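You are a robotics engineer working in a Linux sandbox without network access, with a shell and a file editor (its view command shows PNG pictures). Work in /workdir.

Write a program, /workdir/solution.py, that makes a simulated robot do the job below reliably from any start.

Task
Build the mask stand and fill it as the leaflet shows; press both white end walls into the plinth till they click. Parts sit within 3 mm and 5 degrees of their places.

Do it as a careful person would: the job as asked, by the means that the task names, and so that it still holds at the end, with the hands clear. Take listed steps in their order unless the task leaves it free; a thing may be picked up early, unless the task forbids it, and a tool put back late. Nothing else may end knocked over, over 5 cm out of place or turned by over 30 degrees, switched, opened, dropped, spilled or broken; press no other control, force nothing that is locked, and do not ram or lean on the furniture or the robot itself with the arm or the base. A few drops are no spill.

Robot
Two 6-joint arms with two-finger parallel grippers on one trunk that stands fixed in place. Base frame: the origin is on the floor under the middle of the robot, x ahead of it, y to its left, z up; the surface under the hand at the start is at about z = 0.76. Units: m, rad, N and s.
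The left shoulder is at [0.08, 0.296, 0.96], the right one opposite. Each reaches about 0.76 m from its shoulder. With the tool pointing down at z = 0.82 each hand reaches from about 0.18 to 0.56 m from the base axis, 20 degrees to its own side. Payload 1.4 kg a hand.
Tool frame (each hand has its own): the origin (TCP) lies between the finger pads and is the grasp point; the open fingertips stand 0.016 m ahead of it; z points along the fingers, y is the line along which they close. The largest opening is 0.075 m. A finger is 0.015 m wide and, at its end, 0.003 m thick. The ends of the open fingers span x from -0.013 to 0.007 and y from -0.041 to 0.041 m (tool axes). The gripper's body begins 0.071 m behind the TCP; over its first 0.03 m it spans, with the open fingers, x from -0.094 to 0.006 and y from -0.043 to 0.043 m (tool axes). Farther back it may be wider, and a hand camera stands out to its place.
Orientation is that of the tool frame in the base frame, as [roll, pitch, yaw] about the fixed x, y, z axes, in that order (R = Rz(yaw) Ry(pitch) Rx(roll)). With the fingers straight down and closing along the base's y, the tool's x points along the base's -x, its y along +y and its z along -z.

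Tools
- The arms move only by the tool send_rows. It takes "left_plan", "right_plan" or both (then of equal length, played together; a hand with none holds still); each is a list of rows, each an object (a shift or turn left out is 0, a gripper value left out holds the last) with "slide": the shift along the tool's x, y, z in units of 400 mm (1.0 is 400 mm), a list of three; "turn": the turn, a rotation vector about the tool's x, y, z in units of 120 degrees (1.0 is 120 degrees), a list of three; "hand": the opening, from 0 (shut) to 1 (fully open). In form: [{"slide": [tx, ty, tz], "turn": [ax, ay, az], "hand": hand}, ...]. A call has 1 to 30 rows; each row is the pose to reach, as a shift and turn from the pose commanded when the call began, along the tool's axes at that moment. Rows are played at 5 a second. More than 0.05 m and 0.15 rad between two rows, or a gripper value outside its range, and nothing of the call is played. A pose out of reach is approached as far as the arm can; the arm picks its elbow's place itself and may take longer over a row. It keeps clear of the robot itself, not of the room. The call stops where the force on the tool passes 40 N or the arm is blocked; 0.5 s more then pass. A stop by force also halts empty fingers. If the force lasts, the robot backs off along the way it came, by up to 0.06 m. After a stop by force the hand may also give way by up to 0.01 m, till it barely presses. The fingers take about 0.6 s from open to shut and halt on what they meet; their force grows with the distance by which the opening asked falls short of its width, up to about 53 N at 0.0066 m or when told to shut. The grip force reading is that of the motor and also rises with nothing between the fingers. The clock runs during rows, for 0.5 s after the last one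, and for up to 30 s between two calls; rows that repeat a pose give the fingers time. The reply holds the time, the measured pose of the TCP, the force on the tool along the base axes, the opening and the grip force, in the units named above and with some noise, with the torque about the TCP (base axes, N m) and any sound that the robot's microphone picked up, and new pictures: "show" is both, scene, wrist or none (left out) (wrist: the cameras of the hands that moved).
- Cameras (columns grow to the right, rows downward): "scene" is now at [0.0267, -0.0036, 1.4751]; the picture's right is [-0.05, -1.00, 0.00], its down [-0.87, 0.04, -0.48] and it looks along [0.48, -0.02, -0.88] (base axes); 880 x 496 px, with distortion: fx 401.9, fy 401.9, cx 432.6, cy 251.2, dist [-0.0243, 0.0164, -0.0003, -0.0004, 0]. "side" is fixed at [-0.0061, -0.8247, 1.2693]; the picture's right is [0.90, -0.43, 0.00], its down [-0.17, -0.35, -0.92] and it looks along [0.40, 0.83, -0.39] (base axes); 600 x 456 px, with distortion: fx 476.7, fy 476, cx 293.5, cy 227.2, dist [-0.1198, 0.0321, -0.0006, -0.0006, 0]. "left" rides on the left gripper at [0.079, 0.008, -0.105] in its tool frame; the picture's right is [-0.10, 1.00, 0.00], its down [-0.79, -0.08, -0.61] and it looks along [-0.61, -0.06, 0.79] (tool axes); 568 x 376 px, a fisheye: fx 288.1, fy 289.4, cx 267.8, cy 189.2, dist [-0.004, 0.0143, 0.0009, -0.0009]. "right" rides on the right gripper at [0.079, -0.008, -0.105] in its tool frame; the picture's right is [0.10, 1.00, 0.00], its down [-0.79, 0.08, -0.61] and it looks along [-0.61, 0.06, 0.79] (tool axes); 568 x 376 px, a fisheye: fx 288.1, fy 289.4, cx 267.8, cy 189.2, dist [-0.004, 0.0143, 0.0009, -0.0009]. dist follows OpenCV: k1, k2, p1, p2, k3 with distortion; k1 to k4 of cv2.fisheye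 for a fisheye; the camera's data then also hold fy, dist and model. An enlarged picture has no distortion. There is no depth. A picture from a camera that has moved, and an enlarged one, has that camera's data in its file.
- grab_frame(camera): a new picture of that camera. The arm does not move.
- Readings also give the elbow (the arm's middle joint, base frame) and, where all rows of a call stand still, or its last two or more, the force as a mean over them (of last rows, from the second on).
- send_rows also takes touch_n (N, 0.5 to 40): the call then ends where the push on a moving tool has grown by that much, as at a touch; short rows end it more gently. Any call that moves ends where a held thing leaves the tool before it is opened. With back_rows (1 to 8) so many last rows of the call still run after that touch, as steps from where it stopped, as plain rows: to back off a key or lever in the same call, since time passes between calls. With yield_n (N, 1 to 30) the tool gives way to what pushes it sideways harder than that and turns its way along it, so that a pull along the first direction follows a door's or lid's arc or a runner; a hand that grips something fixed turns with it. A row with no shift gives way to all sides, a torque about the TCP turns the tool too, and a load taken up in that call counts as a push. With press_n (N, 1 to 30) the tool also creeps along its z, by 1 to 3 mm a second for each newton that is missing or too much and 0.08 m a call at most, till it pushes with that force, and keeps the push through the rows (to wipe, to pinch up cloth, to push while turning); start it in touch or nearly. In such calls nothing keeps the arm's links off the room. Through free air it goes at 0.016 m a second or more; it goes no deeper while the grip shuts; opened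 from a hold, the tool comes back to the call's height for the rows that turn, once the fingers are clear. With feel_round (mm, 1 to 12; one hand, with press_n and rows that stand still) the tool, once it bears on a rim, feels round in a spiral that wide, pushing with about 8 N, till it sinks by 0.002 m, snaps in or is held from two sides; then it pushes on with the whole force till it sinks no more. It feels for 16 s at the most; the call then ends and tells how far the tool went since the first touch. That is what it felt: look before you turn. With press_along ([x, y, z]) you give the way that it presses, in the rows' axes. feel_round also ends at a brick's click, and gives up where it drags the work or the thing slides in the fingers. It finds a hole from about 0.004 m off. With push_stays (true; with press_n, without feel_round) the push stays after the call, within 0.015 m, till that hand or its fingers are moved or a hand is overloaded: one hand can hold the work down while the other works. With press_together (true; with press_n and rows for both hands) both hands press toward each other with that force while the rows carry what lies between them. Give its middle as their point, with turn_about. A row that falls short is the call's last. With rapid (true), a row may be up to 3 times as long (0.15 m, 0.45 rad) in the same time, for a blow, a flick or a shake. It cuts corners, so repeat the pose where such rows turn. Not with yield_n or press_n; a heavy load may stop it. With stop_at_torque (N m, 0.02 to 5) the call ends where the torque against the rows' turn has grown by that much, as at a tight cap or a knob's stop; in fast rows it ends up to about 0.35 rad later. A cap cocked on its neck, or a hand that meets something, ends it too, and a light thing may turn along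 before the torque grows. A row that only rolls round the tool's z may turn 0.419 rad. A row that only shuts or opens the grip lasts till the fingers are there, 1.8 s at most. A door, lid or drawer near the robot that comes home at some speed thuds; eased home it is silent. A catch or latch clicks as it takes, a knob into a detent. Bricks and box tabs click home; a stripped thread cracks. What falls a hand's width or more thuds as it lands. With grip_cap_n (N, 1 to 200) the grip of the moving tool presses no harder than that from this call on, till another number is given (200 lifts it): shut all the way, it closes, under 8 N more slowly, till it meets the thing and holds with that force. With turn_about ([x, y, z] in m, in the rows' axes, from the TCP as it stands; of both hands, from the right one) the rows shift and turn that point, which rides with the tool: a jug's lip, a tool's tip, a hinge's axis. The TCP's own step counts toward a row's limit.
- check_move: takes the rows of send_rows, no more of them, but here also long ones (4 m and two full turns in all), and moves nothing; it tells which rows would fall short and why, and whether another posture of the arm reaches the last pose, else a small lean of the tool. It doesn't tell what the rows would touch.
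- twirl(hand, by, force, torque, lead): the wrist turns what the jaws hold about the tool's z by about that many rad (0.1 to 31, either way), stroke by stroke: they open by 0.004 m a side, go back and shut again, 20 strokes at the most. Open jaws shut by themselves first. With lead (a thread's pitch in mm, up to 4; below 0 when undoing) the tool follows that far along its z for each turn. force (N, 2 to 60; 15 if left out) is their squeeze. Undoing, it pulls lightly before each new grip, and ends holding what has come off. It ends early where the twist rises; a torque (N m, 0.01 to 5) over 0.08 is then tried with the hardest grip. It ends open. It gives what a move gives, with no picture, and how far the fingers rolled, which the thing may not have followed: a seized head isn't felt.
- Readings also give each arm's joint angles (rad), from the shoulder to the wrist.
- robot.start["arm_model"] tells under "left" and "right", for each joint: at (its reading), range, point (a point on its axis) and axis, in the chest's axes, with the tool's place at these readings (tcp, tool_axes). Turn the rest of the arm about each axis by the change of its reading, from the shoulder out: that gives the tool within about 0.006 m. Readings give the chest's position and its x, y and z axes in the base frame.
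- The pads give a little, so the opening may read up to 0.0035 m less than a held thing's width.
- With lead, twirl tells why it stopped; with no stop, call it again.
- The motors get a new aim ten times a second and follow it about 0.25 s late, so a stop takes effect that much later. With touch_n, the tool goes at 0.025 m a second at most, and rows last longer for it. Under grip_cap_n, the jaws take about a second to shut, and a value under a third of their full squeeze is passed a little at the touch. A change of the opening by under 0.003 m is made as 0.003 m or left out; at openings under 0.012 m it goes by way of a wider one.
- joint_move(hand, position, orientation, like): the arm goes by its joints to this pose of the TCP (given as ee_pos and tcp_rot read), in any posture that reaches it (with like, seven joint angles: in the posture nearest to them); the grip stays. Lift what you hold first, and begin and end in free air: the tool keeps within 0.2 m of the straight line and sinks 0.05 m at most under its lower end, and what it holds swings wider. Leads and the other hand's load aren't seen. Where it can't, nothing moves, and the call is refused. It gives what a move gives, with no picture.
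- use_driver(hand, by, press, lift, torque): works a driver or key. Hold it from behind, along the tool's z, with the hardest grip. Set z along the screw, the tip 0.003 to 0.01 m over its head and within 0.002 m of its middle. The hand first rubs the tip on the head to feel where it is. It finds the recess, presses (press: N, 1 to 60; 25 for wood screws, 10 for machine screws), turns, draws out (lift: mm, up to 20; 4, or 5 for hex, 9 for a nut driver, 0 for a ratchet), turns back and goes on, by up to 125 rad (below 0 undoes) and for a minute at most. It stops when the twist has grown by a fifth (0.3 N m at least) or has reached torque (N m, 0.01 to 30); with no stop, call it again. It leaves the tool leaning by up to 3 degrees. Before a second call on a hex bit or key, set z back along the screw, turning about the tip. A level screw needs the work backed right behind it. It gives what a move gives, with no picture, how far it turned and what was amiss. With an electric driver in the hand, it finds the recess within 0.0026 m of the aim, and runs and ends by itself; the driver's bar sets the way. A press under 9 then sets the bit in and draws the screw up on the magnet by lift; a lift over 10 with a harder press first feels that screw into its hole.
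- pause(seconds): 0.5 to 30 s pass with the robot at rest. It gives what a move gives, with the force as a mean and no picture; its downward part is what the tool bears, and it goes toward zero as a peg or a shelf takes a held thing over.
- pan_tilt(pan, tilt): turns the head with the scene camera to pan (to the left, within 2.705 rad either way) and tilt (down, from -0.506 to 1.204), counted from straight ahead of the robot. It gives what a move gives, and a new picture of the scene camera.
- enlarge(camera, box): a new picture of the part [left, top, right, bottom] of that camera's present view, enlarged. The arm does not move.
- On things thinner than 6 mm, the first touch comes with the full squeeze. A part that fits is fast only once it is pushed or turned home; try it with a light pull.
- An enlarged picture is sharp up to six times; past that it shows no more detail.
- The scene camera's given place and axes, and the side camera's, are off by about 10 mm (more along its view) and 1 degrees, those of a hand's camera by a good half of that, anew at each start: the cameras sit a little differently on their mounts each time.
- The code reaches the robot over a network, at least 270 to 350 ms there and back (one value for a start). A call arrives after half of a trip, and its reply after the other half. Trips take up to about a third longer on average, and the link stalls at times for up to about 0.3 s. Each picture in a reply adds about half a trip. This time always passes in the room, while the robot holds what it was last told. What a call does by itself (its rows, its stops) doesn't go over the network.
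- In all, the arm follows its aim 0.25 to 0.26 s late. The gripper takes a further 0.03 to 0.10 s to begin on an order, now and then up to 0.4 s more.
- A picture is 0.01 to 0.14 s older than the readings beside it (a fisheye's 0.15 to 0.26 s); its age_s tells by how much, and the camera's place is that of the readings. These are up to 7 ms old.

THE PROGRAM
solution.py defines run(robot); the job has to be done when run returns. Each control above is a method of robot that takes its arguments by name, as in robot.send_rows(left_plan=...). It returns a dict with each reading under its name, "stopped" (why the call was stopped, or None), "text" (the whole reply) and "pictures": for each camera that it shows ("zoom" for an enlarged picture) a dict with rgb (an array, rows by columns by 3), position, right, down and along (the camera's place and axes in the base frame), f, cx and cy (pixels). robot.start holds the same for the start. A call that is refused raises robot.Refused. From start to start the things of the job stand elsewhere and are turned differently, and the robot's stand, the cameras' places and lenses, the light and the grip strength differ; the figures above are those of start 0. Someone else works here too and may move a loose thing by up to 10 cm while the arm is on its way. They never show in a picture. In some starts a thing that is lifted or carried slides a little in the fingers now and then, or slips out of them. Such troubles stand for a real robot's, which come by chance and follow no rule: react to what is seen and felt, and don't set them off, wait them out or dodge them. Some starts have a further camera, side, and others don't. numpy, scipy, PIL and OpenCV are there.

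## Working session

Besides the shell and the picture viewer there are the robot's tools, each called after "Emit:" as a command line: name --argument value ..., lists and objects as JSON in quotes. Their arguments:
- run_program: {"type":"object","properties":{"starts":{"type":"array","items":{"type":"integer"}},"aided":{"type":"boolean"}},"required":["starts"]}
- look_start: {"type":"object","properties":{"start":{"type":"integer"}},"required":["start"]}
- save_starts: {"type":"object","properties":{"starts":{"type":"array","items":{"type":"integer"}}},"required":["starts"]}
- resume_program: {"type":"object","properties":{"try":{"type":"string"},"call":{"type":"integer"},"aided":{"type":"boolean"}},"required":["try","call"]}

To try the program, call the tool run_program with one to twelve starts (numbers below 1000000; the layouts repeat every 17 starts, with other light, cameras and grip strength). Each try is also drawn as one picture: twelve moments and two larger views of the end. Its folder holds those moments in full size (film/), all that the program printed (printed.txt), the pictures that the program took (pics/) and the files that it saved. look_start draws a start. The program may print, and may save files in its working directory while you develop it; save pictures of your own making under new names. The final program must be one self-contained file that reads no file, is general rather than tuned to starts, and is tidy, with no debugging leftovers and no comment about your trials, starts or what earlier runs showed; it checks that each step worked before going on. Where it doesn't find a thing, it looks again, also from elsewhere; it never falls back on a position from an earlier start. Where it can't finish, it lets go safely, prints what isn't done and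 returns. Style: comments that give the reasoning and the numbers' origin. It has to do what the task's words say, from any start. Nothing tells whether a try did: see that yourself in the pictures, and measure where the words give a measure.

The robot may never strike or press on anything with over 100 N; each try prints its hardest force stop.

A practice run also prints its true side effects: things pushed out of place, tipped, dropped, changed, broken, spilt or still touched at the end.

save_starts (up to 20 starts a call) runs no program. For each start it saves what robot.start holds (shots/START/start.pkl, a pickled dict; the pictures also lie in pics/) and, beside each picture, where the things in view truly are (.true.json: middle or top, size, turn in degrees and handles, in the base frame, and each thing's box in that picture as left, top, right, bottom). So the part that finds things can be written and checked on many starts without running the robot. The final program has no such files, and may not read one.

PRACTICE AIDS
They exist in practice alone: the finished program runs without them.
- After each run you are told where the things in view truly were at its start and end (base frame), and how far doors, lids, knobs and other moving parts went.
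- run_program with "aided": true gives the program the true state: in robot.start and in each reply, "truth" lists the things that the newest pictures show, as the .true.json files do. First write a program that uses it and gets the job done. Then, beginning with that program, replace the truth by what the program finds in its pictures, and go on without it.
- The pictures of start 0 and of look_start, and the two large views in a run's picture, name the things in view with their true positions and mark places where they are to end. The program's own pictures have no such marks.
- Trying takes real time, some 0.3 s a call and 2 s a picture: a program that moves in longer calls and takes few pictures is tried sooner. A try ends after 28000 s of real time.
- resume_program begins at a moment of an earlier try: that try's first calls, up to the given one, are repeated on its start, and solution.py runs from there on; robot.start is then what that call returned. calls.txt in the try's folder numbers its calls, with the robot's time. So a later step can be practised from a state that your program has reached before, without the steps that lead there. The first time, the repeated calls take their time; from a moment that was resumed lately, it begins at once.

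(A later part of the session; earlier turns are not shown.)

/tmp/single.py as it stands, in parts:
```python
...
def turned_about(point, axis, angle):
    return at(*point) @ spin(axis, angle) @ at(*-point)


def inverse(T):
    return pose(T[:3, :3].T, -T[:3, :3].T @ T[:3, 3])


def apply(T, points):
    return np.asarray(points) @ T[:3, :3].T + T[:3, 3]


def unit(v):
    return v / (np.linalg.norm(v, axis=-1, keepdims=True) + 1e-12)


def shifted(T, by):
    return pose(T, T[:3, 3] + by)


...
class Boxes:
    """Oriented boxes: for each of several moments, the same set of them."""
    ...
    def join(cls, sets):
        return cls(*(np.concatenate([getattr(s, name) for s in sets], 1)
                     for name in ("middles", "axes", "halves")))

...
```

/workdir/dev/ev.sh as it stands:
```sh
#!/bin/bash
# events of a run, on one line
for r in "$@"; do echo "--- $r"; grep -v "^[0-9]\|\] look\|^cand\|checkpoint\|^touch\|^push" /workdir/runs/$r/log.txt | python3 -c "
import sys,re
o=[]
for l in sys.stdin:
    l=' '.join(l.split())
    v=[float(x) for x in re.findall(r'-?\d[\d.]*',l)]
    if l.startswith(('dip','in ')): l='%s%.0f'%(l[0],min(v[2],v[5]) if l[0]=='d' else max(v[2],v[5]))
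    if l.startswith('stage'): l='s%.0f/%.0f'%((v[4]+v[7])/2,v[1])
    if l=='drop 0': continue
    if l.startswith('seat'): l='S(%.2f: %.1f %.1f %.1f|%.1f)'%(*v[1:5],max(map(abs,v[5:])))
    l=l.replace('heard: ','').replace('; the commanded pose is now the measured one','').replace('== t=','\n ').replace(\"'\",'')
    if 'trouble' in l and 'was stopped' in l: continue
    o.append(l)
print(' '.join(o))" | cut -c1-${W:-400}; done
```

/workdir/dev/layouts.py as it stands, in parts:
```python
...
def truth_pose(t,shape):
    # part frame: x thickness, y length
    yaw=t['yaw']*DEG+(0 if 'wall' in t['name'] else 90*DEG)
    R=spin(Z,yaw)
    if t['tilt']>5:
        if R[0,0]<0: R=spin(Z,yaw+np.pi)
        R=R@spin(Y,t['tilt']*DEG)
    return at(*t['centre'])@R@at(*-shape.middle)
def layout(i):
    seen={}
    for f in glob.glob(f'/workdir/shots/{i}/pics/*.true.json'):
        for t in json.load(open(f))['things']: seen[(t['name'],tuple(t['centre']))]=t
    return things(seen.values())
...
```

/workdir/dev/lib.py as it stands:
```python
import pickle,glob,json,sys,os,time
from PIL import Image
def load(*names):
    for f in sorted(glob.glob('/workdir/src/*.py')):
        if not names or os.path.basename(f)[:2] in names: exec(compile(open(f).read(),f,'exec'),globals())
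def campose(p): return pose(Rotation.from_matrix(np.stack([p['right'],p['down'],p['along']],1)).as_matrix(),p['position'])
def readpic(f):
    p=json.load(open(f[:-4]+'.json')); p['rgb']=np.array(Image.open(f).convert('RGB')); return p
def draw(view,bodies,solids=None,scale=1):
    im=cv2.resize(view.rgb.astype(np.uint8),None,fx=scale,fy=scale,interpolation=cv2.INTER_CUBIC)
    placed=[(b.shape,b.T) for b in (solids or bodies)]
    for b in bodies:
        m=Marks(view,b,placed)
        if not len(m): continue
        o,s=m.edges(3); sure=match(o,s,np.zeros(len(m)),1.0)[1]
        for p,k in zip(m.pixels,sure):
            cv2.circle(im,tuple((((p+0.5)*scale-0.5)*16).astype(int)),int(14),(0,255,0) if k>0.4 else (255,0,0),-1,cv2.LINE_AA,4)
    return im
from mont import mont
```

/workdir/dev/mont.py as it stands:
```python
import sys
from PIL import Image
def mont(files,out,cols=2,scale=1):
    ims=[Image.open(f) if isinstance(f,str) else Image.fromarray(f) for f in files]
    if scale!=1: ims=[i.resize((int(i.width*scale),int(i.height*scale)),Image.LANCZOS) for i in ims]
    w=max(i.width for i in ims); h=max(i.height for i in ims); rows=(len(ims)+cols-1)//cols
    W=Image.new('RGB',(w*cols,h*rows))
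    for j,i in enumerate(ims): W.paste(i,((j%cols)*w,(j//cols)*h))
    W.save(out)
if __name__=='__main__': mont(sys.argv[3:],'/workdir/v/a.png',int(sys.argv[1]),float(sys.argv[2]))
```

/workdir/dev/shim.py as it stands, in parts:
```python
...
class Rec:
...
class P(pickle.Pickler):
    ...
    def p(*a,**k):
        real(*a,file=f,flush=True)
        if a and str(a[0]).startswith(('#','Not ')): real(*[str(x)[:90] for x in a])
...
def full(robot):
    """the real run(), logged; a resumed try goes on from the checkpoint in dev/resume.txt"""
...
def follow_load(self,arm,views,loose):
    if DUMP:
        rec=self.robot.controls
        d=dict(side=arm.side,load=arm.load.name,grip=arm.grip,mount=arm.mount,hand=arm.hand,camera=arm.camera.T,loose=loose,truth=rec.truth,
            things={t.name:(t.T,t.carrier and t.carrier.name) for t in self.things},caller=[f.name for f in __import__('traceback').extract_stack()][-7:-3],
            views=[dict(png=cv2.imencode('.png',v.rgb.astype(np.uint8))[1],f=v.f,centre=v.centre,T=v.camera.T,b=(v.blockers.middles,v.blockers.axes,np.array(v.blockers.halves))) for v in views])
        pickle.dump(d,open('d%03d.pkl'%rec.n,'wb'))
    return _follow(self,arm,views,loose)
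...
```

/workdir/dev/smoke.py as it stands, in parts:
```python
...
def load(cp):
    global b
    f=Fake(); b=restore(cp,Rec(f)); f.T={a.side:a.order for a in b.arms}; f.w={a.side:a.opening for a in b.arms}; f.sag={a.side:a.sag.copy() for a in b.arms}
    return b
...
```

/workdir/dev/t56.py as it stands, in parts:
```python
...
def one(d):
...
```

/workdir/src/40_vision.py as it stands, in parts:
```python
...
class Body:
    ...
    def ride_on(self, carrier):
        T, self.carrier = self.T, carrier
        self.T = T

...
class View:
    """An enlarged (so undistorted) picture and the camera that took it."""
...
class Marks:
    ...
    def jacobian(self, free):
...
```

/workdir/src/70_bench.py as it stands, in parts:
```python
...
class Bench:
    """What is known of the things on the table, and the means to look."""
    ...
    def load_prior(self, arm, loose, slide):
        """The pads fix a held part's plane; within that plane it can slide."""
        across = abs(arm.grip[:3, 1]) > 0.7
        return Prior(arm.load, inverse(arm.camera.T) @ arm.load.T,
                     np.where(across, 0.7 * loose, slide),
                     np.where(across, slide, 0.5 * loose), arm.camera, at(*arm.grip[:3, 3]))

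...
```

```bash
cd /workdir; ls runs/054_start153; cat runs/054_start153/printed.txt | tail; tail -3 runs/054_start153/calls.txt; grep -n "Traceback" -A12 runs/054_start153/log.txt | head -30; grep -vE "^cand" runs/054_start168/log.txt | sed -n 1,40p | cut -c1-200
```

```text
calls.txt
film
film.png
log.txt
pics
printed.txt
solution.py
trace.txt
5 16.3 s send_rows
6 16.6 s enlarge
7 24.6 s enlarge
2 l f q [-0.68 -0.06  1.68  1.27  1.55 -0.07] move [-599 -223   79  -96  -28   30] err [ 3  3  3 -2  1  1] sag [-1 -1 -1  1  0  0] [0.6 -0.5 -1.5 | -0.1 0.2 -0.1] 
5 r f q [-0.68 -0.06  1.68  1.27  1.55 -0.07] move [-1558  -592   570  -253   -32  -940] err [-3 -1  4 -2  0 -1] sag [ 1  0 -2  1  0  0] [-0.9 -0.3 -0.9 | 0.0 0.1 -0.1] 
8 l f q [ 0.39 -0.22  2.19  0.64  1.55 -0.03] move [1066 -162  515 -620   -2   33] err [-2  2 -1 -2  0  2] sag [-1 -2 -1  2  0 -2] [0.7 0.1 -0.2 | -0.1 0.0 0.2] 
10 l 1071 0.79 0 0.38628 -0.21990 2.19295 0.64485 1.55118 -0.03127 -0.82342 0.39073 0.41148 0.32461 0.34130 0.92035 -0.19098 0.18752 -0.45333 -0.01682 -0.89119 0.94211
  [10] look l d[-6.5 -0.2 -4.9 | 0.4 3.2 1.2] all:1071/0.79 plinth:212/0.86  0.8s
11 l f q [-0.69 -0.08  1.68  1.23  1.55 -0.1 ] move [-1073   139  -508   580     1   -68] err [-1  0 -2  4 -3 -2] sag [ 0 -2  0  0  1 -1] [-0.4 -0.4 0.4 | -0.2 0.0 -0.1] 
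13 r f q [0.65 0.02 1.98 0.62 1.58 0.01] move [1326   88  294 -646   26   82] err [ 3  1  3 -1  1 -1] sag [ 0  0 -3  1 -1  1] [-1.2 0.3 -1.3 | -0.2 0.1 0.2] 
15 r 1092 0.82 0 0.64689 0.02463 1.97667 0.62028 1.57994 0.01319 -0.60850 -0.61234 0.50474 0.33241 -0.51872 0.78828 0.33097 -0.07997 -0.60055 -0.06043 -0.79730 0.96003
  [15] look r d[-11.8 6.6 14.1 | 1.6 -7.8 1.9] all:1092/0.82 plinth:211/0.96  0.8s
checkpoint 015 call 15
== t=72 ['left wall']
17 r f q [-0.64  0.07  1.57  1.37  1.53  0.02] move [-1292    46  -407   743   -46     9] err [ 3  1 -2  3 -1  0] sag [-2  0 -3  0  0  1] [0.5 1.1 0.1 | 0.1 0.0 0.2] 
checkpoint 018 call 18
== t=83 ['left wall']
plan left wall 3.1
21 r f q [ 0.33 -0.07  2.37 -0.06  1.83  0.24] move [  977  -142   803 -1423   293   219] err [-5  3  0  1  1 -3] sag [ 0 -2 -3  0  0  2] [0.4 -2.1 -1.1 | -0.2 0.2 -0.2] 
23 r 1850 0.88 0 0.33103 -0.06742 2.37081 -0.05728 1.82586 0.23947 -0.49761 -0.00070 0.86740 0.41398 0.00560 0.99998 0.00403 -0.20669 -0.86738 0.00686 -0.49759 0.94459
  [23] look r d[-5.9 -3.1 2.3 | 0.5 -0.3 0.5] all:1850/0.88 leftwal:673/0.88  0.8s
24 r f q [ 0.34  0.14  2.48 -0.38  1.85  0.25] move [  16  210  108 -311   23    8] err [-3  2  0 -9  0 -1] sag [ 2 -3 -3  3 -1  2] [1.6 -0.7 0.7 | 0.1 -0.4 -0.1] 
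25 r 908 0.87 0 0.34468 0.14422 2.47894 -0.37685 1.84877 0.24632 -0.49457 0.01303 0.86904 0.41994 0.00650 0.99992 -0.01129 -0.20439 -0.86911 0.00006 -0.49462 0.87969
  [25] look r d[-1.3 -2.2 0.5 | -0.0 0.0 -0.3] all:908/0.87 leftwal:414/0.84  0.6s
26 r f q [ 0.35  0.13  2.5  -0.38  1.82  0.23] move [  2 -15  19  -3 -28 -18] err [2 2 0 3 1 3] sag [ 1 -4 -3  2 -1  1] [-1.0 0.5 -1.4 | -0.0 0.3 -0.0] 
29 r f q [ 0.35  0.04  2.45 -0.2   1.82  0.23] move [  0 -96 -55 150   0   0] err [-4  4  3 27 -7 -1] sag [ 3 -5 -4 -7  2  2] [-5.7 -2.8 -6.6 | -0.5 1.9 0.1] foot [436.0 -204.3 792.6 | 0.0 0.0 0.0]
31 r 1842 0.85 1 0.34525 0.03974 2.44622 -0.19938 1.81884 0.23069 -0.52967 -0.02499 0.84784 0.40842 -0.02259 0.99963 0.01536 -0.20278 -0.84791 -0.01101 -0.53003 0.89982
  [31] look r d[-0.2 0.9 -0.2 | -0.0 -0.1 0.2] all:1842/0.85 leftwal:619/0.77  grip[0.6 -5.5 0.3 | 0.1 0.1 0.9] sd[0.2 0.0 0.1 | 0.0 0.2 0.0] 1.7s
drop 0
33 r f q [1.01 1.02 0.84 0.68 2.32 0.75] move [  663   978 -1628   890   515   518] err [  3  -3  22 -14 -10  -1] sag [  1  -4 -13  -1   6   2] [-3.1 0.9 -5.6 | -0.1 0.6 0.5] foot [466.7 162.7 806.4 |
35 r 1548 0.78 1 1.01091 1.01551 0.84101 0.67608 2.32437 0.74716 -0.51571 -0.02626 0.85636 0.42972 -0.01773 0.99964 0.01998 0.16334 -0.85658 -0.00488 -0.51599 0.90364
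  [35] look r d[-1.6 1.2 -9.9 | -0.3 0.3 0.3] all:1548/0.78 plinth:265/0.88 leftwal:306/0.95  grip[1.2 -2.8 8.0 | -2.3 -0.4 -3.6] sd[0.7 0.1 0.4 | 0.1 0.5 0.1] 1.5s
skid -0.3 6
36 r f q [1.07 0.92 1.09 0.46 2.51 0.75] move [  60 -106  247 -226  195    6] err [ 2  9  0  5 -4 -2] sag [  0  -8 -13  -3   8   3] [-1.8 -0.1 -5.8 | -0.7 0.6 0.3] foot [470.8 158.8 804.6 | 0.0 0.0 0.
38 r 1654 0.79 1 1.07315 0.91794 1.08764 0.45585 2.51474 0.75143 -0.37226 0.04220 0.92717 0.41266 0.00867 0.99908 -0.04199 0.15794 -0.92809 -0.00759 -0.37229 0.90999
  [38] look r d[1.2 -0.2 -0.4 | 0.1 -0.2 -0.0] all:1654/0.79 plinth:293/0.86 leftwal:404/0.82  grip[0.4 -3.3 13.1 | 2.0 0.2 0.0] sd[0.6 0.1 0.6 | 0.1 0.3 0.1] 1.3s
39 r f q [1.09 0.88 1.13 0.41 2.55 0.74] move [ 14 -43  42 -40  35 -10] err [-2  1  3 -1 -3  1] sag [  1  -9 -14  -2   9   3] [0.4 -0.8 -2.0 | -0.1 0.2 -0.0] foot [473.9 159.1 806.9 | 0.0 0.0 0.0]
40 r f q [1.09 0.88 1.14 0.41 2.55 0.74] move [ 2 -1 -3  1  3 -1] err [ 2  0  6 -3 -3 -1] sag [  0  -9 -17  -1  10   3] [-1.4 0.3 -2.1 | -0.1 0.2 0.2] foot [472.0 160.4 806.7 | 0.0 0.0 0.0]
41 r f q [1.09 0.87 1.13 0.42 2.55 0.74] move [-2  0 -6  3  3  1] err [-2 -1  3  5 -3  0] sag [  1  -8 -18  -3  12   3] [-0.1 -1.4 -1.2 | -0.3 0.3 0.0] foot [473.2 158.2 807.5 | 0.0 0.0 0.0]
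42 r f q [1.09 0.87 1.13 0.42 2.55 0.74] move [ 2  1 -3 -5  3  0] err [-2 -2  2  2  1  3] sag [  2  -7 -19  -4  11   1] [0.7 -1.3 0.5 | 0.1 0.0 -0.2] foot [474.5 158.7 809.6 | 0.0 0.0 0.0]
43 r f q [1.09 0.87 1.12 0.43 2.55 0.74] move [ 2  2 -2 -2 -1 -3] err [  2  -3 -10  12  -4  -1] sag [  1  -6 -15 -10  13   2] [-1.1 1.5 3.4 | 0.1 0.1 0.3] foot [472.4 162.1 812.4 | 0.0 0.0 0.0]
44 r f! q [1.09 0.91 1.14 0.38 2.55 0.75] move [  0  27  26 -50   5   3] err [  0   9 -10  -1   1   2] sag [  1  -6 -15 -10  13   2] [1.0 1.7 -1.2 | 0.2 -0.1 -0.1] foot [475.0 163.9 793.1 | 0.0 0.0 0.
dip [ -2.48   5.24 -10.19  -2.23   3.15  11.36]
```

View /workdir/runs/054_start168/film.png

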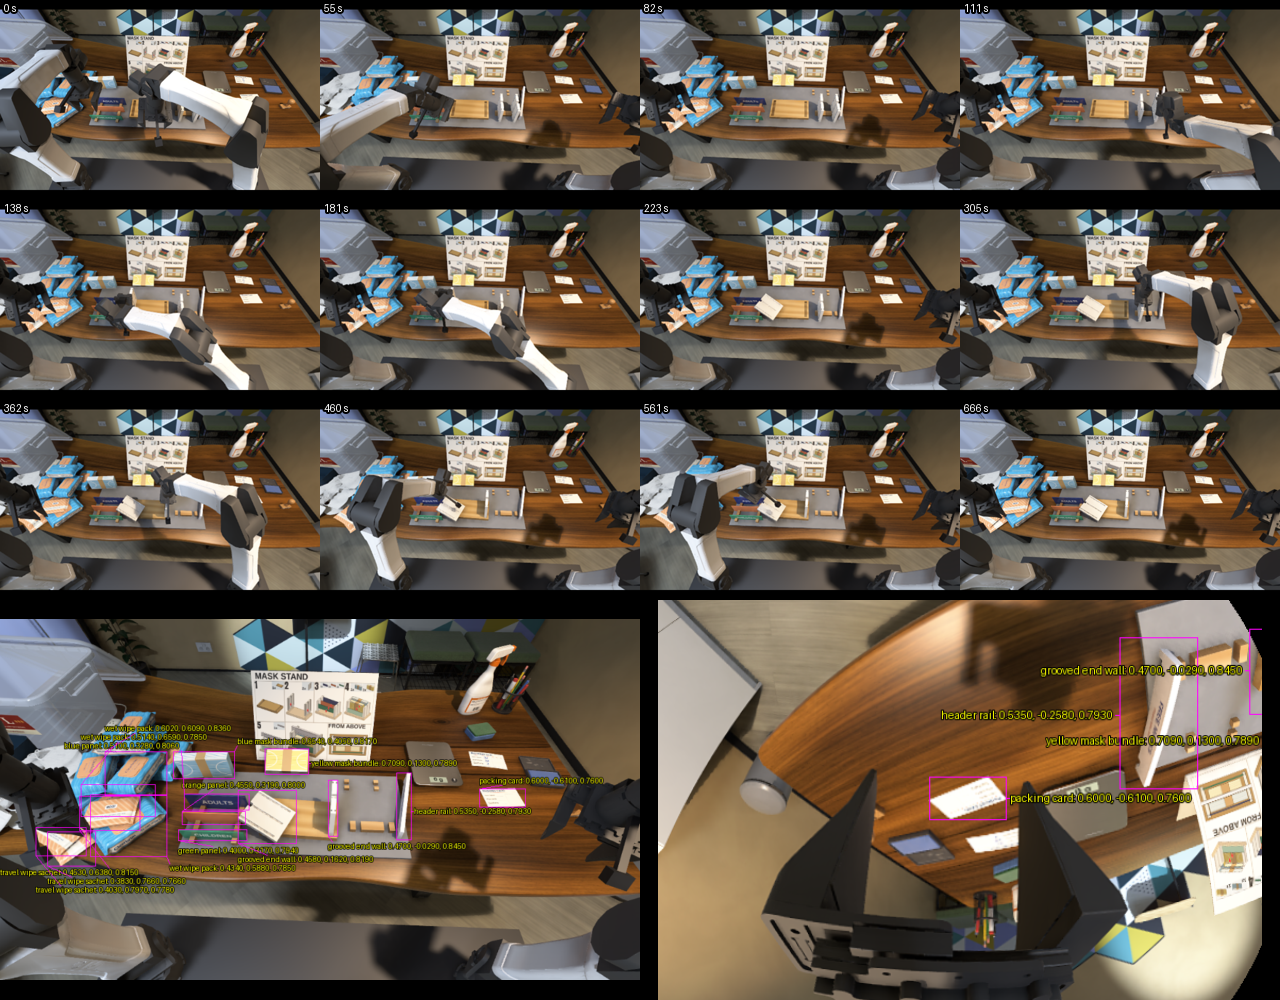

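```bash
cd /workdir; free -m; cat /sys/fs/cgroup/memory.max /sys/fs/cgroup/memory.peak 2>/dev/null; cat /sys/fs/cgroup/memory.events 2>/dev/null; dmesg 2>/dev/null | tail -3; cat > dev/dumps.py <<'E'
from shim import *
class R: start=pickle.load(open('/workdir/shots/0/start.pkl','rb')); Refused=Exception
_b=None
def load_dump(f):
    global _b
    if _b is None: _b=Bench(Rec(R()))
    b=_b; d=pickle.load(open(f,'rb')); every={t.name:t for t in [b.board,b.blocks,b.plinth,b.leaflet]+b.parts}
    for t in every.values(): t.carrier=None; t.T=None
    for n,(T,c) in d['things'].items(): every[n].T=T
    for n,(T,c) in d['things'].items():
        if c: every[n].ride_on(every[c])
    for a in b.arms: a.load=None
    arm=getattr(b,d['side']); arm.load=every[d['load']]; arm.grip=d['grip']; arm.mount=d['mount']; arm.camera.T=d['camera']
    arm.leftover=np.zeros(6); arm.leftover=gap(arm.hand,d['hand'])
    views=[]
    for v,cam in zip(d['views'],(arm.camera,b.head)):
        cam.T=v['T']; w=View(dict(f=v['f'],cx=v['centre'][0]+.5,cy=v['centre'][1]+.5,rgb=cv2.imdecode(v['png'],1)),cam); w.blockers=Boxes(*v['b']); views.append(w)
    return b,arm,views,d
def true_middle(d,b,part):
    """the part's true middle in the program's frame, by way of the plinth"""
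    ts=d['truth'] or []; w=part.name.split()
    pl=[t for t in ts if t['name']=='mask stand plinth']
    c=[t for t in ts if w[-1] in t['name'] and (w[-1] in('wall','rail') or w[0] in t['name'])]
    if not c or not pl: return None
    P=layouts.truth_pose(pl[0],PLINTH); P=P@HALF_TURN if P[0,0]<0 else P
    ms=[apply(b.plinth.T@inverse(P),t['centre']) for t in c]
    me=apply(part.T,part.shape.middle)
    return min(ms,key=lambda m:np.linalg.norm(m-me))
if __name__=='__main__':
    for f in sorted(glob.glob('/workdir/runs/%s/d???.pkl'%sys.argv[1]))[:int(sys.argv[2])]:
        b,arm,views,d=load_dump(f); p=arm.load
        p.T=arm.camera.T@inverse(arm.grip@arm.mount); m=true_middle(d,b,p); e0=apply(p.T,p.shape.middle)
        lib.DUMP=False; shim=sys.modules['shim']; shim.DUMP=False
        b.follow_load(arm,views,d['loose']); e1=apply(p.T,p.shape.middle)
        print(f[-7:-4],p.name,d['caller'][-2:],'prior err',None if m is None else (e0-m)/MM,'found err',None if m is None else (e1-m)/MM,'moved',(e1-e0)/MM)
E
python3 dev/dumps.py 054_start168 12; grep "^cand yellow" runs/054_start168/log.txt | head
```

```text
               total        used        free      shared  buff/cache   available
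Mem:            3984         387        3517          13         331        3597
Swap:              0           0           0
031 left wall ['look_at_load', '<genexpr>'] prior err [-5.23  0.01  0.85] found err [-0.03  0.01  0.55] moved [ 5.2 -0.  -0.3]
035 left wall ['look', 'look_at_stand'] prior err [ 1.15  0.64 -0.42] found err [ 5.51  4.59 -6.93] moved [ 4.35  3.96 -6.52]
038 left wall ['look', 'look_at_stand'] prior err [ 7.15  3.79 -6.08] found err [ 11.56   3.76 -20.24] moved [  4.41  -0.03 -14.16]
053 left wall ['look', 'look_at_stand'] prior err [  7.53   3.85 -21.26] found err [  5.12   3.65 -21.86] moved [-2.4  -0.19 -0.61]
056 left wall ['descend', 'look_at_stand'] prior err [  4.66   3.55 -20.46] found err [  4.74   3.55 -19.65] moved [0.08 0.   0.81]
093 right wall ['look_at_load', '<genexpr>'] prior err [ 0.67 -0.56 -0.31] found err [ 0.13 -0.23 -0.25] moved [-0.54  0.33  0.06]
096 right wall ['look', 'look_at_stand'] prior err [ 0.58  0.14 -1.04] found err [ 3.16  2.43 -4.37] moved [ 2.59  2.29 -3.34]
100 right wall ['look', 'look_at_stand'] prior err [ 4.38  1.63 -5.68] found err [ 2.96  2.14 -1.95] moved [-1.43  0.51  3.73]
116 right wall ['look', 'look_at_stand'] prior err [1.55 0.67 0.53] found err [ 3.23  2.56 -0.36] moved [ 1.68  1.89 -0.88]
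cand yellow bundle 111 0.70 37 0.59 [694.92 127.15 768.28]
cand yellow bundle 119 0.66 37 0.68 [665.59 122.78 767.99]
cand yellow bundle 118 0.72 29 0.69 [683.63 125.64 771.79]
```

```bash
cd /workdir; python3 dev/mont.py 1 0.85 runs/054_start168/o035.jpg runs/054_start168/o038.jpg; cd dev; OMP_NUM_THREADS=1 /usr/bin/time -v python3 -c "
import t56; print(t56.one('/workdir/runs/054_start153'))" 2>&1 | grep -E "start153|Maximum res"; python3 -c "
import resource,t56; print(resource.getrusage(0).ru_maxrss); print(t56.one('/workdir/runs/054_start153'));print(resource.getrusage(0).ru_maxrss)"
```

```text
96696
054_start153 L0 46 74 24 72 62 35 50 65 25s
375300
```

View /workdir/v/a.png

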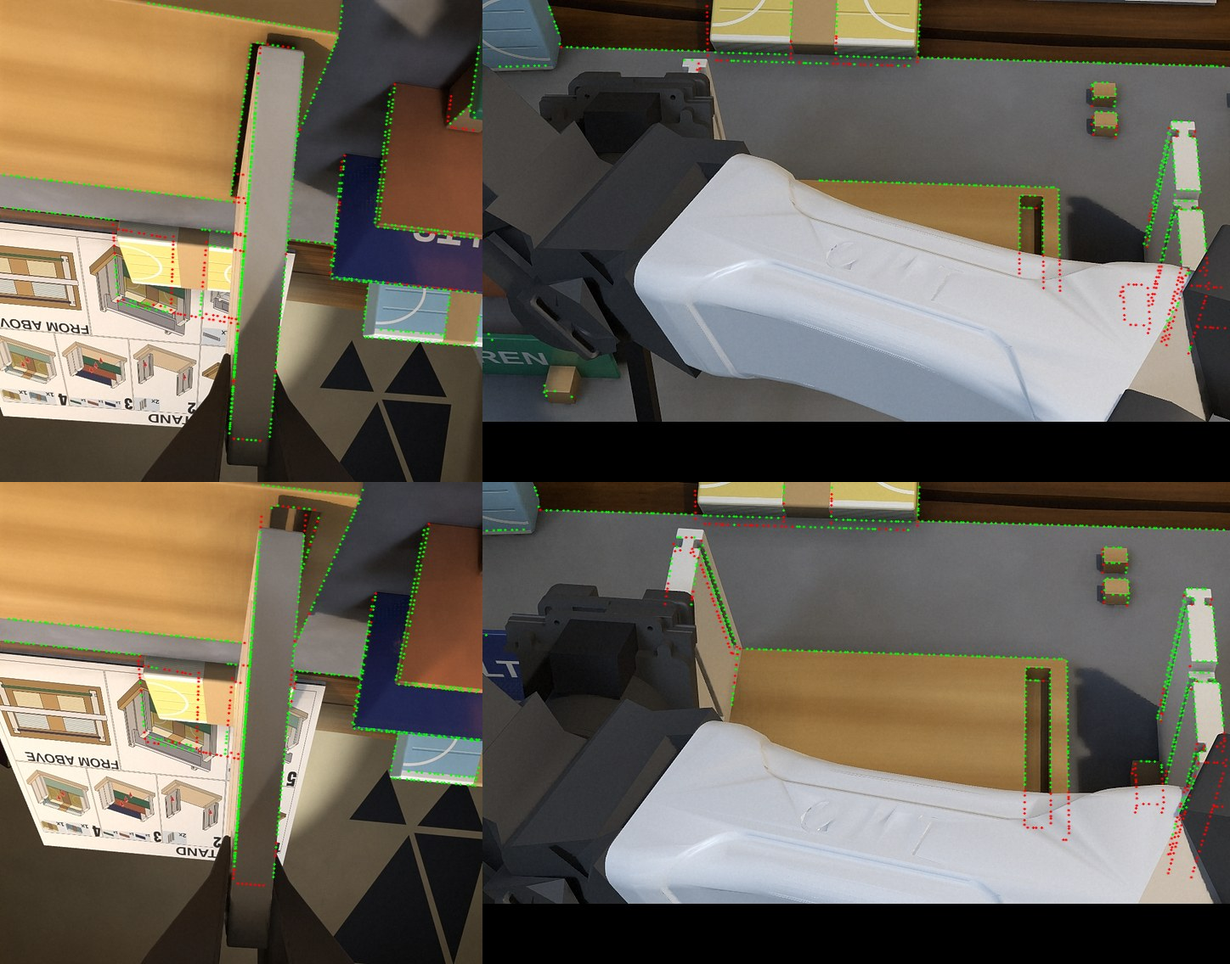

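```bash
cd /workdir/dev; cat > t59.py <<'E'
"""true pose of the load relative to the hand, per dump; writes truthgrips.pkl"""
from dumps import *
import shim; shim.DUMP=False
out={}
for run in sorted(glob.glob('/workdir/runs/054_*')):
    off=None; last=None; line_=[]
    for f in sorted(glob.glob(run+'/d???.pkl')):
        d=pickle.load(open(f,'rb')); ts=d['truth'] or []
        pl=[t for t in ts if t['name']=='mask stand plinth']
        if pl and 'plinth' in d['things']:
            P=layouts.truth_pose(pl[0],PLINTH); P=P@HALF_TURN if P[0,0]<0 else P; off=d['things']['plinth'][0]@inverse(P)
        if off is None:
            st=int(run.split('start')[1]); P=layouts.layout(st%17)['plinth']; P=P@HALF_TURN if P[0,0]<0 else P; off=d['things']['plinth'][0]@inverse(P)
        w=d['load'].split(); shape={'wall':WALL,'rail':RAIL,'panel':PANELS.get(w[0]),'bundle':BUNDLES.get(w[0])}[w[-1]]
        c=[t for t in ts if w[-1] in t['name'] and (w[-1] in('wall','rail') or w[0] in t['name'])]
        T=d['camera']@inverse(d['grip']@d['mount']); me=apply(T,shape.middle)
        if not c: continue
        m=min((apply(off,t['centre']) for t in c),key=lambda m:np.linalg.norm(m-me))
        hand=d['camera']@inverse(d['mount']); rel=apply(inverse(hand),m); key=(d['load'],d['side'])
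        out[f]=m
        err=(m-me)@T[:3,:3]/MM
        if last and last[0]==key and d['caller'][-2]!='look_at_load':
            s=(rel-last[1])@hand[:3,:3].T/MM
            if np.linalg.norm(s)>4.5: line_.append('%s %s SLID(%.0f %.0f %.0f)'%(f[-7:-4],d['load'].replace(' ','')[:7],*s))
            elif np.linalg.norm(err[1:])>3.5: line_.append('%s %s err(%.0f %.0f)'%(f[-7:-4],d['load'].replace(' ','')[:7],*err[1:]))
        elif np.linalg.norm(err[1:])>4.5: line_.append('%s %s first(%.0f %.0f)'%(f[-7:-4],d['load'].replace(' ','')[:7],*err[1:]))
        last=key,rel
    print(run[-3:],'; '.join(line_))
pickle.dump(out,open('truthgrips.pkl','wb')); print(len(out), t)
E
python3 t59.py 2>&1 | tail -20; python3 -c "
import pickle; d=pickle.load(open('/workdir/runs/054_start168/d038.pkl','rb')); print([t for t in d['truth'] if 'wall' in t['name']])"
```

```text
153 
155 261 greenpa SLID(-1 1 -5); 264 greenpa err(1 -4); 412 bluebun SLID(4 -4 -6); 474 headerr err(-4 -2)
157 058 leftwal SLID(5 -0 -17); 068 leftwal SLID(7 4 -1); 161 bluepan err(-1 4); 306 yellowb first(-3 -7); 321 yellowb first(5 -4); 449 bluebun first(5 -1); 465 bluebun err(4 -1)
158 081 leftwal err(-3 -2)
159 055 leftwal err(5 1); 305 greenpa SLID(-9 -0 -7); 465 bluebun err(-4 4)
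160 183 orangep first(-1 -30); 341 yellowb SLID(-3 -2 -8); 394 bluebun SLID(3 2 8); 408 bluebun err(-2 4); 417 bluebun SLID(-2 -3 -3)
163 282 yellowb SLID(0 -0 -7); 342 bluebun err(-2 -4); 349 bluebun SLID(-0 -0 -7); 400 headerr err(-1 -3)
164 027 leftwal first(-4 -14); 104 leftwal SLID(0 1 -6); 155 bluepan err(0 -4); 343 yellowb first(-9 10); 356 yellowb first(-4 9); 360 yellowb SLID(-1 7 -9); 455 bluebun first(-3 7); 476 bluebun err(2 4); 613 headerr SLID(-1 5 3)
165 296 bluebun err(-3 -2)
168 031 leftwal first(5 -1); 038 leftwal err(-6 7); 053 leftwal err(-8 21); 056 leftwal err(-5 20); 100 rightwa err(-3 6)
169 080 leftwal first(-7 0); 085 leftwal err(-6 -0); 266 orangep err(4 -1); 546 headerr first(8 -1); 564 headerr first(-7 0)
185 085 leftwal first(5 2); 107 leftwal err(-2 14); 110 leftwal err(-1 13); 404 bluebun first(5 -0); 408 bluebun SLID(4 9 -1); 419 bluebun err(3 -4); 425 bluebun err(4 -1)
Traceback (most recent call last):
  File "/workdir/dev/t59.py", line 29, in <module>
    pickle.dump(out,open('truthgrips.pkl','wb')); print(len(out), t)
                                                                  ^
NameError: name 't' is not defined. Did you mean: 'T'?
[{'name': 'grooved end wall', 'centre': [0.455, -0.11, 0.836], 'size': [0.014, 0.112, 0.13], 'yaw': -90.0, 'tilt': 0, 'foot_top_z': [0.771, 0.901]}, {'name': 'grooved end wall', 'centre': [0.457, 0.162, 0.875], 'size': [0.014, 0.112, 0.13], 'yaw': -93.0, 'tilt': 8, 'foot_top_z': [0.802, 0.947]}]
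```

```bash
cd /workdir/dev; sed -i 's/print(len(out), t)/print(len(out))/' t59.py; cat > t60.py <<'E'
"""candidate fits for each dump, in a 'stay' and a 'slide' scenario"""
from dumps import *
import shim; shim.DUMP=False
TG=pickle.load(open('truthgrips.pkl','rb'))
def data(fit,part):
    if not fit.marks: return None
    return dict(T=part.T,sure=np.concatenate(fit.sure),J=np.vstack([m.jacobian([part]) for m in fit.marks]),
        view=np.concatenate([np.full(len(m),m.view.camera.name=='scene camera') for m in fit.marks]),rim=np.concatenate([m.rim for m in fit.marks]))
def one(f):
    b,arm,views,d=load_dump(f); p=arm.load; rng=np.random.default_rng(int(f[-7:-4]))
    held=arm.camera.T@inverse(arm.grip@arm.mount); p.T=held; e=TG[f]-apply(held,p.shape.middle)
    real=np.linalg.norm((e@held[:3,:3])[1:])>.004
    if real: p.T=shifted(held,e)
    Fit(views,[p],b.things,[p],[b.load_prior(arm,1.5,2 if real else 1)],60); right=p.T
    closing=arm.hand[:3,1]; down=unit(closing*closing[2]-Z); s=rng.uniform(5,30)
    slid=turned_about(arm.hand[:3,3],closing,rng.normal(0,2.5)*DEG)@shifted(right,-s*MM*down)
    out=[]
    for kind,prior in ((('real',held) if real else ('stay',held)),('slide',slid)):
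        cs=[]
        for fall,slide in ((0,1),(0,4),(8,5),(16,5),(24,5),(32,5)):
            p.T=shifted(prior,fall*MM*down)
            cs.append(data(Fit(views,[p],b.things,[p],[b.load_prior(arm,min(d['loose'],2),slide)],int(20*slide)),p))
        out.append(dict(f=f,kind=kind,name=p.name,prior=prior,right=right,true=TG[f],cs=cs,middle=p.shape.middle,down=down,caller=d['caller'][-2],hand=arm.hand))
    return out
if __name__=='__main__':
    from multiprocessing import Pool
    fs=[f for f in TG if pickle.load(open(f,'rb'))['caller'][-2] not in('descend',)]
    print(len(TG),len(fs))
    pickle.dump(sum(Pool(2).map(one,fs,4),[]),open('cands.pkl','wb'))
E
python3 t59.py | tail -1; export OMP_NUM_THREADS=1 OPENBLAS_NUM_THREADS=1; nohup python3 t60.py > t60.out 2>&1 &
cd /workdir; W=1500 dev/ev.sh 054_start160 | tail -8 | cut -c1-420; grep -E "^(stroker|lying|start|end|short|trouble)" runs/054_start1{58,69}/log.txt | cut -d/ -f2- | cut -c1-150 | head -50
```

```text
551
 999 [blue bundle] plan blue bundle 2.1 d-8 i-9 s76/0 s50/3 s25/5 s4/3 S(0.91: 1.1 -3.6 0.1|0.2) S(0.83: -1.2 -1.9 0.1|0.3) [436] pop S(0.91: 0.2 3.6 -0.0|0.1) S(0.92: 0.5 2.4 0.2|0.2) S(0.87: -0.4 -1.8 0.2|0.0) S(0.90: -0.6 2.6 0.1|0.2) S(0.92: -1.5 3.3 -0.8|0.8) trouble the blue bundle does not sit in its place [483] snap again left wall l 18.41765457380499 
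 1267 [blue bundle] plan blue bundle 2.2 S(0.88: 0.8 1.2 -0.4|0.1) S(0.81: -0.9 -2.1 -0.3|0.3) S(0.84: -1.4 -1.9 -0.2|0.2) S(0.89: 0.5 1.3 -0.4|0.2) S(0.86: 0.4 0.9 -0.4|0.1) S(0.88: -0.1 1.3 -0.7|0.4) 
 1384 [header rail] plan header rail 1.4 trouble the header rail is not where it was 
 1405 [header rail] plan header rail 1.3 trouble the header rail is not where it was 
 1433 [header rail] plan header rail 1.4 trouble the header rail is not where it was 
 1461 [header rail] plan header rail 1.3 trouble the header rail is not where it was 
 1489 [header rail] plan header rail 1.2 trouble the header rail is not where it was 
 1517 [header rail] plan header rail 1.5 trouble the fingers missed the header rail Not finished: the fingers missed the header rail. Not done: the header rail is not in its place. # end t=1567 real=1879 calls=607
054_start158/log.txt:lying [-14.09 115.33   0.71  21.76 286.6   -2.06] [ 0.97 -0.21 -0.09]
054_start158/log.txt:stroker left 0.9 [ 0.68  0.2  -0.71] [-0.44 -0.65 -0.61] slope 1
054_start158/log.txt:lying [-10.25 114.59  -0.45  22.9  286.41  -2.23] [ 0.98 -0.19 -0.1 ]
054_start158/log.txt:start [-0.93 -0.36 -1.1 ] [ 0.97 -0.2  -0.1 ]
054_start158/log.txt:end [ 1.09 -3.58 -0.7 ]
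054_start158/log.txt:lying [  4.73 175.26 -10.55  31.42 348.21 -10.85] [ 0.99 -0.15  0.  ]
054_start158/log.txt:stroker left 5.2 [ 0.45  0.07 -0.89] [-0.09 -0.99 -0.12] slope 35
054_start158/log.txt:lying [  4.98 175.51 -11.2   32.16 348.39 -11.86] [ 0.99 -0.16  0.01]
054_start158/log.txt:start [-0.67  0.15 -2.88] [ 0.99 -0.17  0.01]
054_start158/log.txt:start [ 0.44  0.05 -2.53] [ 0.99 -0.17  0.01]
054_start158/log.txt:start [0.73 0.15 0.19] [ 0.99 -0.17  0.01]
054_start158/log.txt:end [ 0.92 -2.16 -2.29]
054_start158/log.txt:short 14.7 [ 12.86 171.25  -3.86  13.96 346.24  -3.45] [-3.1  -3.73 92.23]
054_start158/log.txt:short -0.7 [ 12.18 171.05  -0.91  13.27 346.05  -0.97] [-3.37 -4.03 92.34]
054_start158/log.txt:trouble the header rail does not sit in its place
054_start169/log.txt:lying [ -8.86 232.34   0.06  61.84 392.34  -5.23] [ 0.91 -0.41 -0.06]
054_start169/log.txt:stroker left 1.0 [ 0.29 -0.1  -0.95] [-0.56 -0.83 -0.08] slope 0
054_start169/log.txt:lying [ -8.48 231.68   0.58  62.2  391.68  -4.95] [ 0.91 -0.41 -0.06]
054_start169/log.txt:start [ 0.11  0.01 -1.33] [ 0.91 -0.41 -0.06]
054_start169/log.txt:end [-1.77 -0.41  3.07]
054_start169/log.txt:lying [ 33.   210.2  -10.95  67.62 381.74 -10.78] [ 0.98 -0.2   0.01]
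054_start169/log.txt:stroker left 2.8 [ 0.36  0.28 -0.89] [-0.06 -0.95 -0.32] slope 28
054_start169/log.txt:lying [ 33.32 211.57 -11.71  68.34 383.03 -11.3 ] [ 0.98 -0.2   0.01]
054_start169/log.txt:start [0.09 0.52 2.09] [ 0.98 -0.2   0.01]
054_start169/log.txt:start [0.19 0.32 2.58] [ 0.98 -0.2   0.01]
054_start169/log.txt:start [-0.51 -0.07 -3.41] [ 0.98 -0.2   0.01]
054_start169/log.txt:end [ 2.07  2.85 -2.59]
054_start169/log.txt:short 13.3 [ 14.07 223.26  -3.57  19.45 398.18  -4.45] [ -1.67 -42.63  93.12]
054_start169/log.txt:short -1.1 [ 13.7  222.5    0.09  19.39 397.41   0.15] [ -1.49 -41.99  92.57]
054_start169/log.txt:lying [ 11.82 223.19 -11.04  15.21 398.16 -10.5 ] [ 1.   -0.02  0.01]
054_start169/log.txt:stroker left 2.2 [ 0.2   0.29 -0.93] [ 0.21 -0.94 -0.25] slope 24
054_start169/log.txt:lying [ 11.78 223.2  -11.26  16.05 398.14 -11.43] [ 1.   -0.02  0.01]
054_start169/log.txt:start [-0.66  0.29  0.44] [ 1.   -0.03  0.01]
054_start169/log.txt:end [ 2.74 -1.51 -2.09]
054_start169/log.txt:short 14.3 [ 11.51 221.61  -2.9   11.87 396.61  -2.99] [  1.09 -19.23  92.76]
054_start169/log.txt:short -1.1 [ 12.29 396.61   0.19  12.3  221.61  -0.11] [  1.1  -18.9   92.69]
```

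```bash
cd /workdir; ls; wc -l src/*.py; cat dev/t60.out | tail -5; ls -la dev/cands.pkl; ps aux | grep python | head
```

```text
dev
pics
runs
shots
solution.py
src
start0
v
   110 src/10_geometry.py
    84 src/20_kinematics.py
   145 src/30_shapes.py
    51 src/35_parts.py
   251 src/40_vision.py
    81 src/50_clearance.py
   244 src/55_search.py
   244 src/60_arm.py
   126 src/65_route.py
   280 src/70_bench.py
   252 src/80_grips.py
   123 src/85_survey.py
   336 src/87_fingertips.py
   385 src/90_steps.py
    80 src/99_run.py
  2792 total
551 354
agent    15307  0.0  0.0   4320  2608 ?        S    13:27   0:00 grep pythonls: cannot access 'dev/cands.pkl': No such file or directory
```

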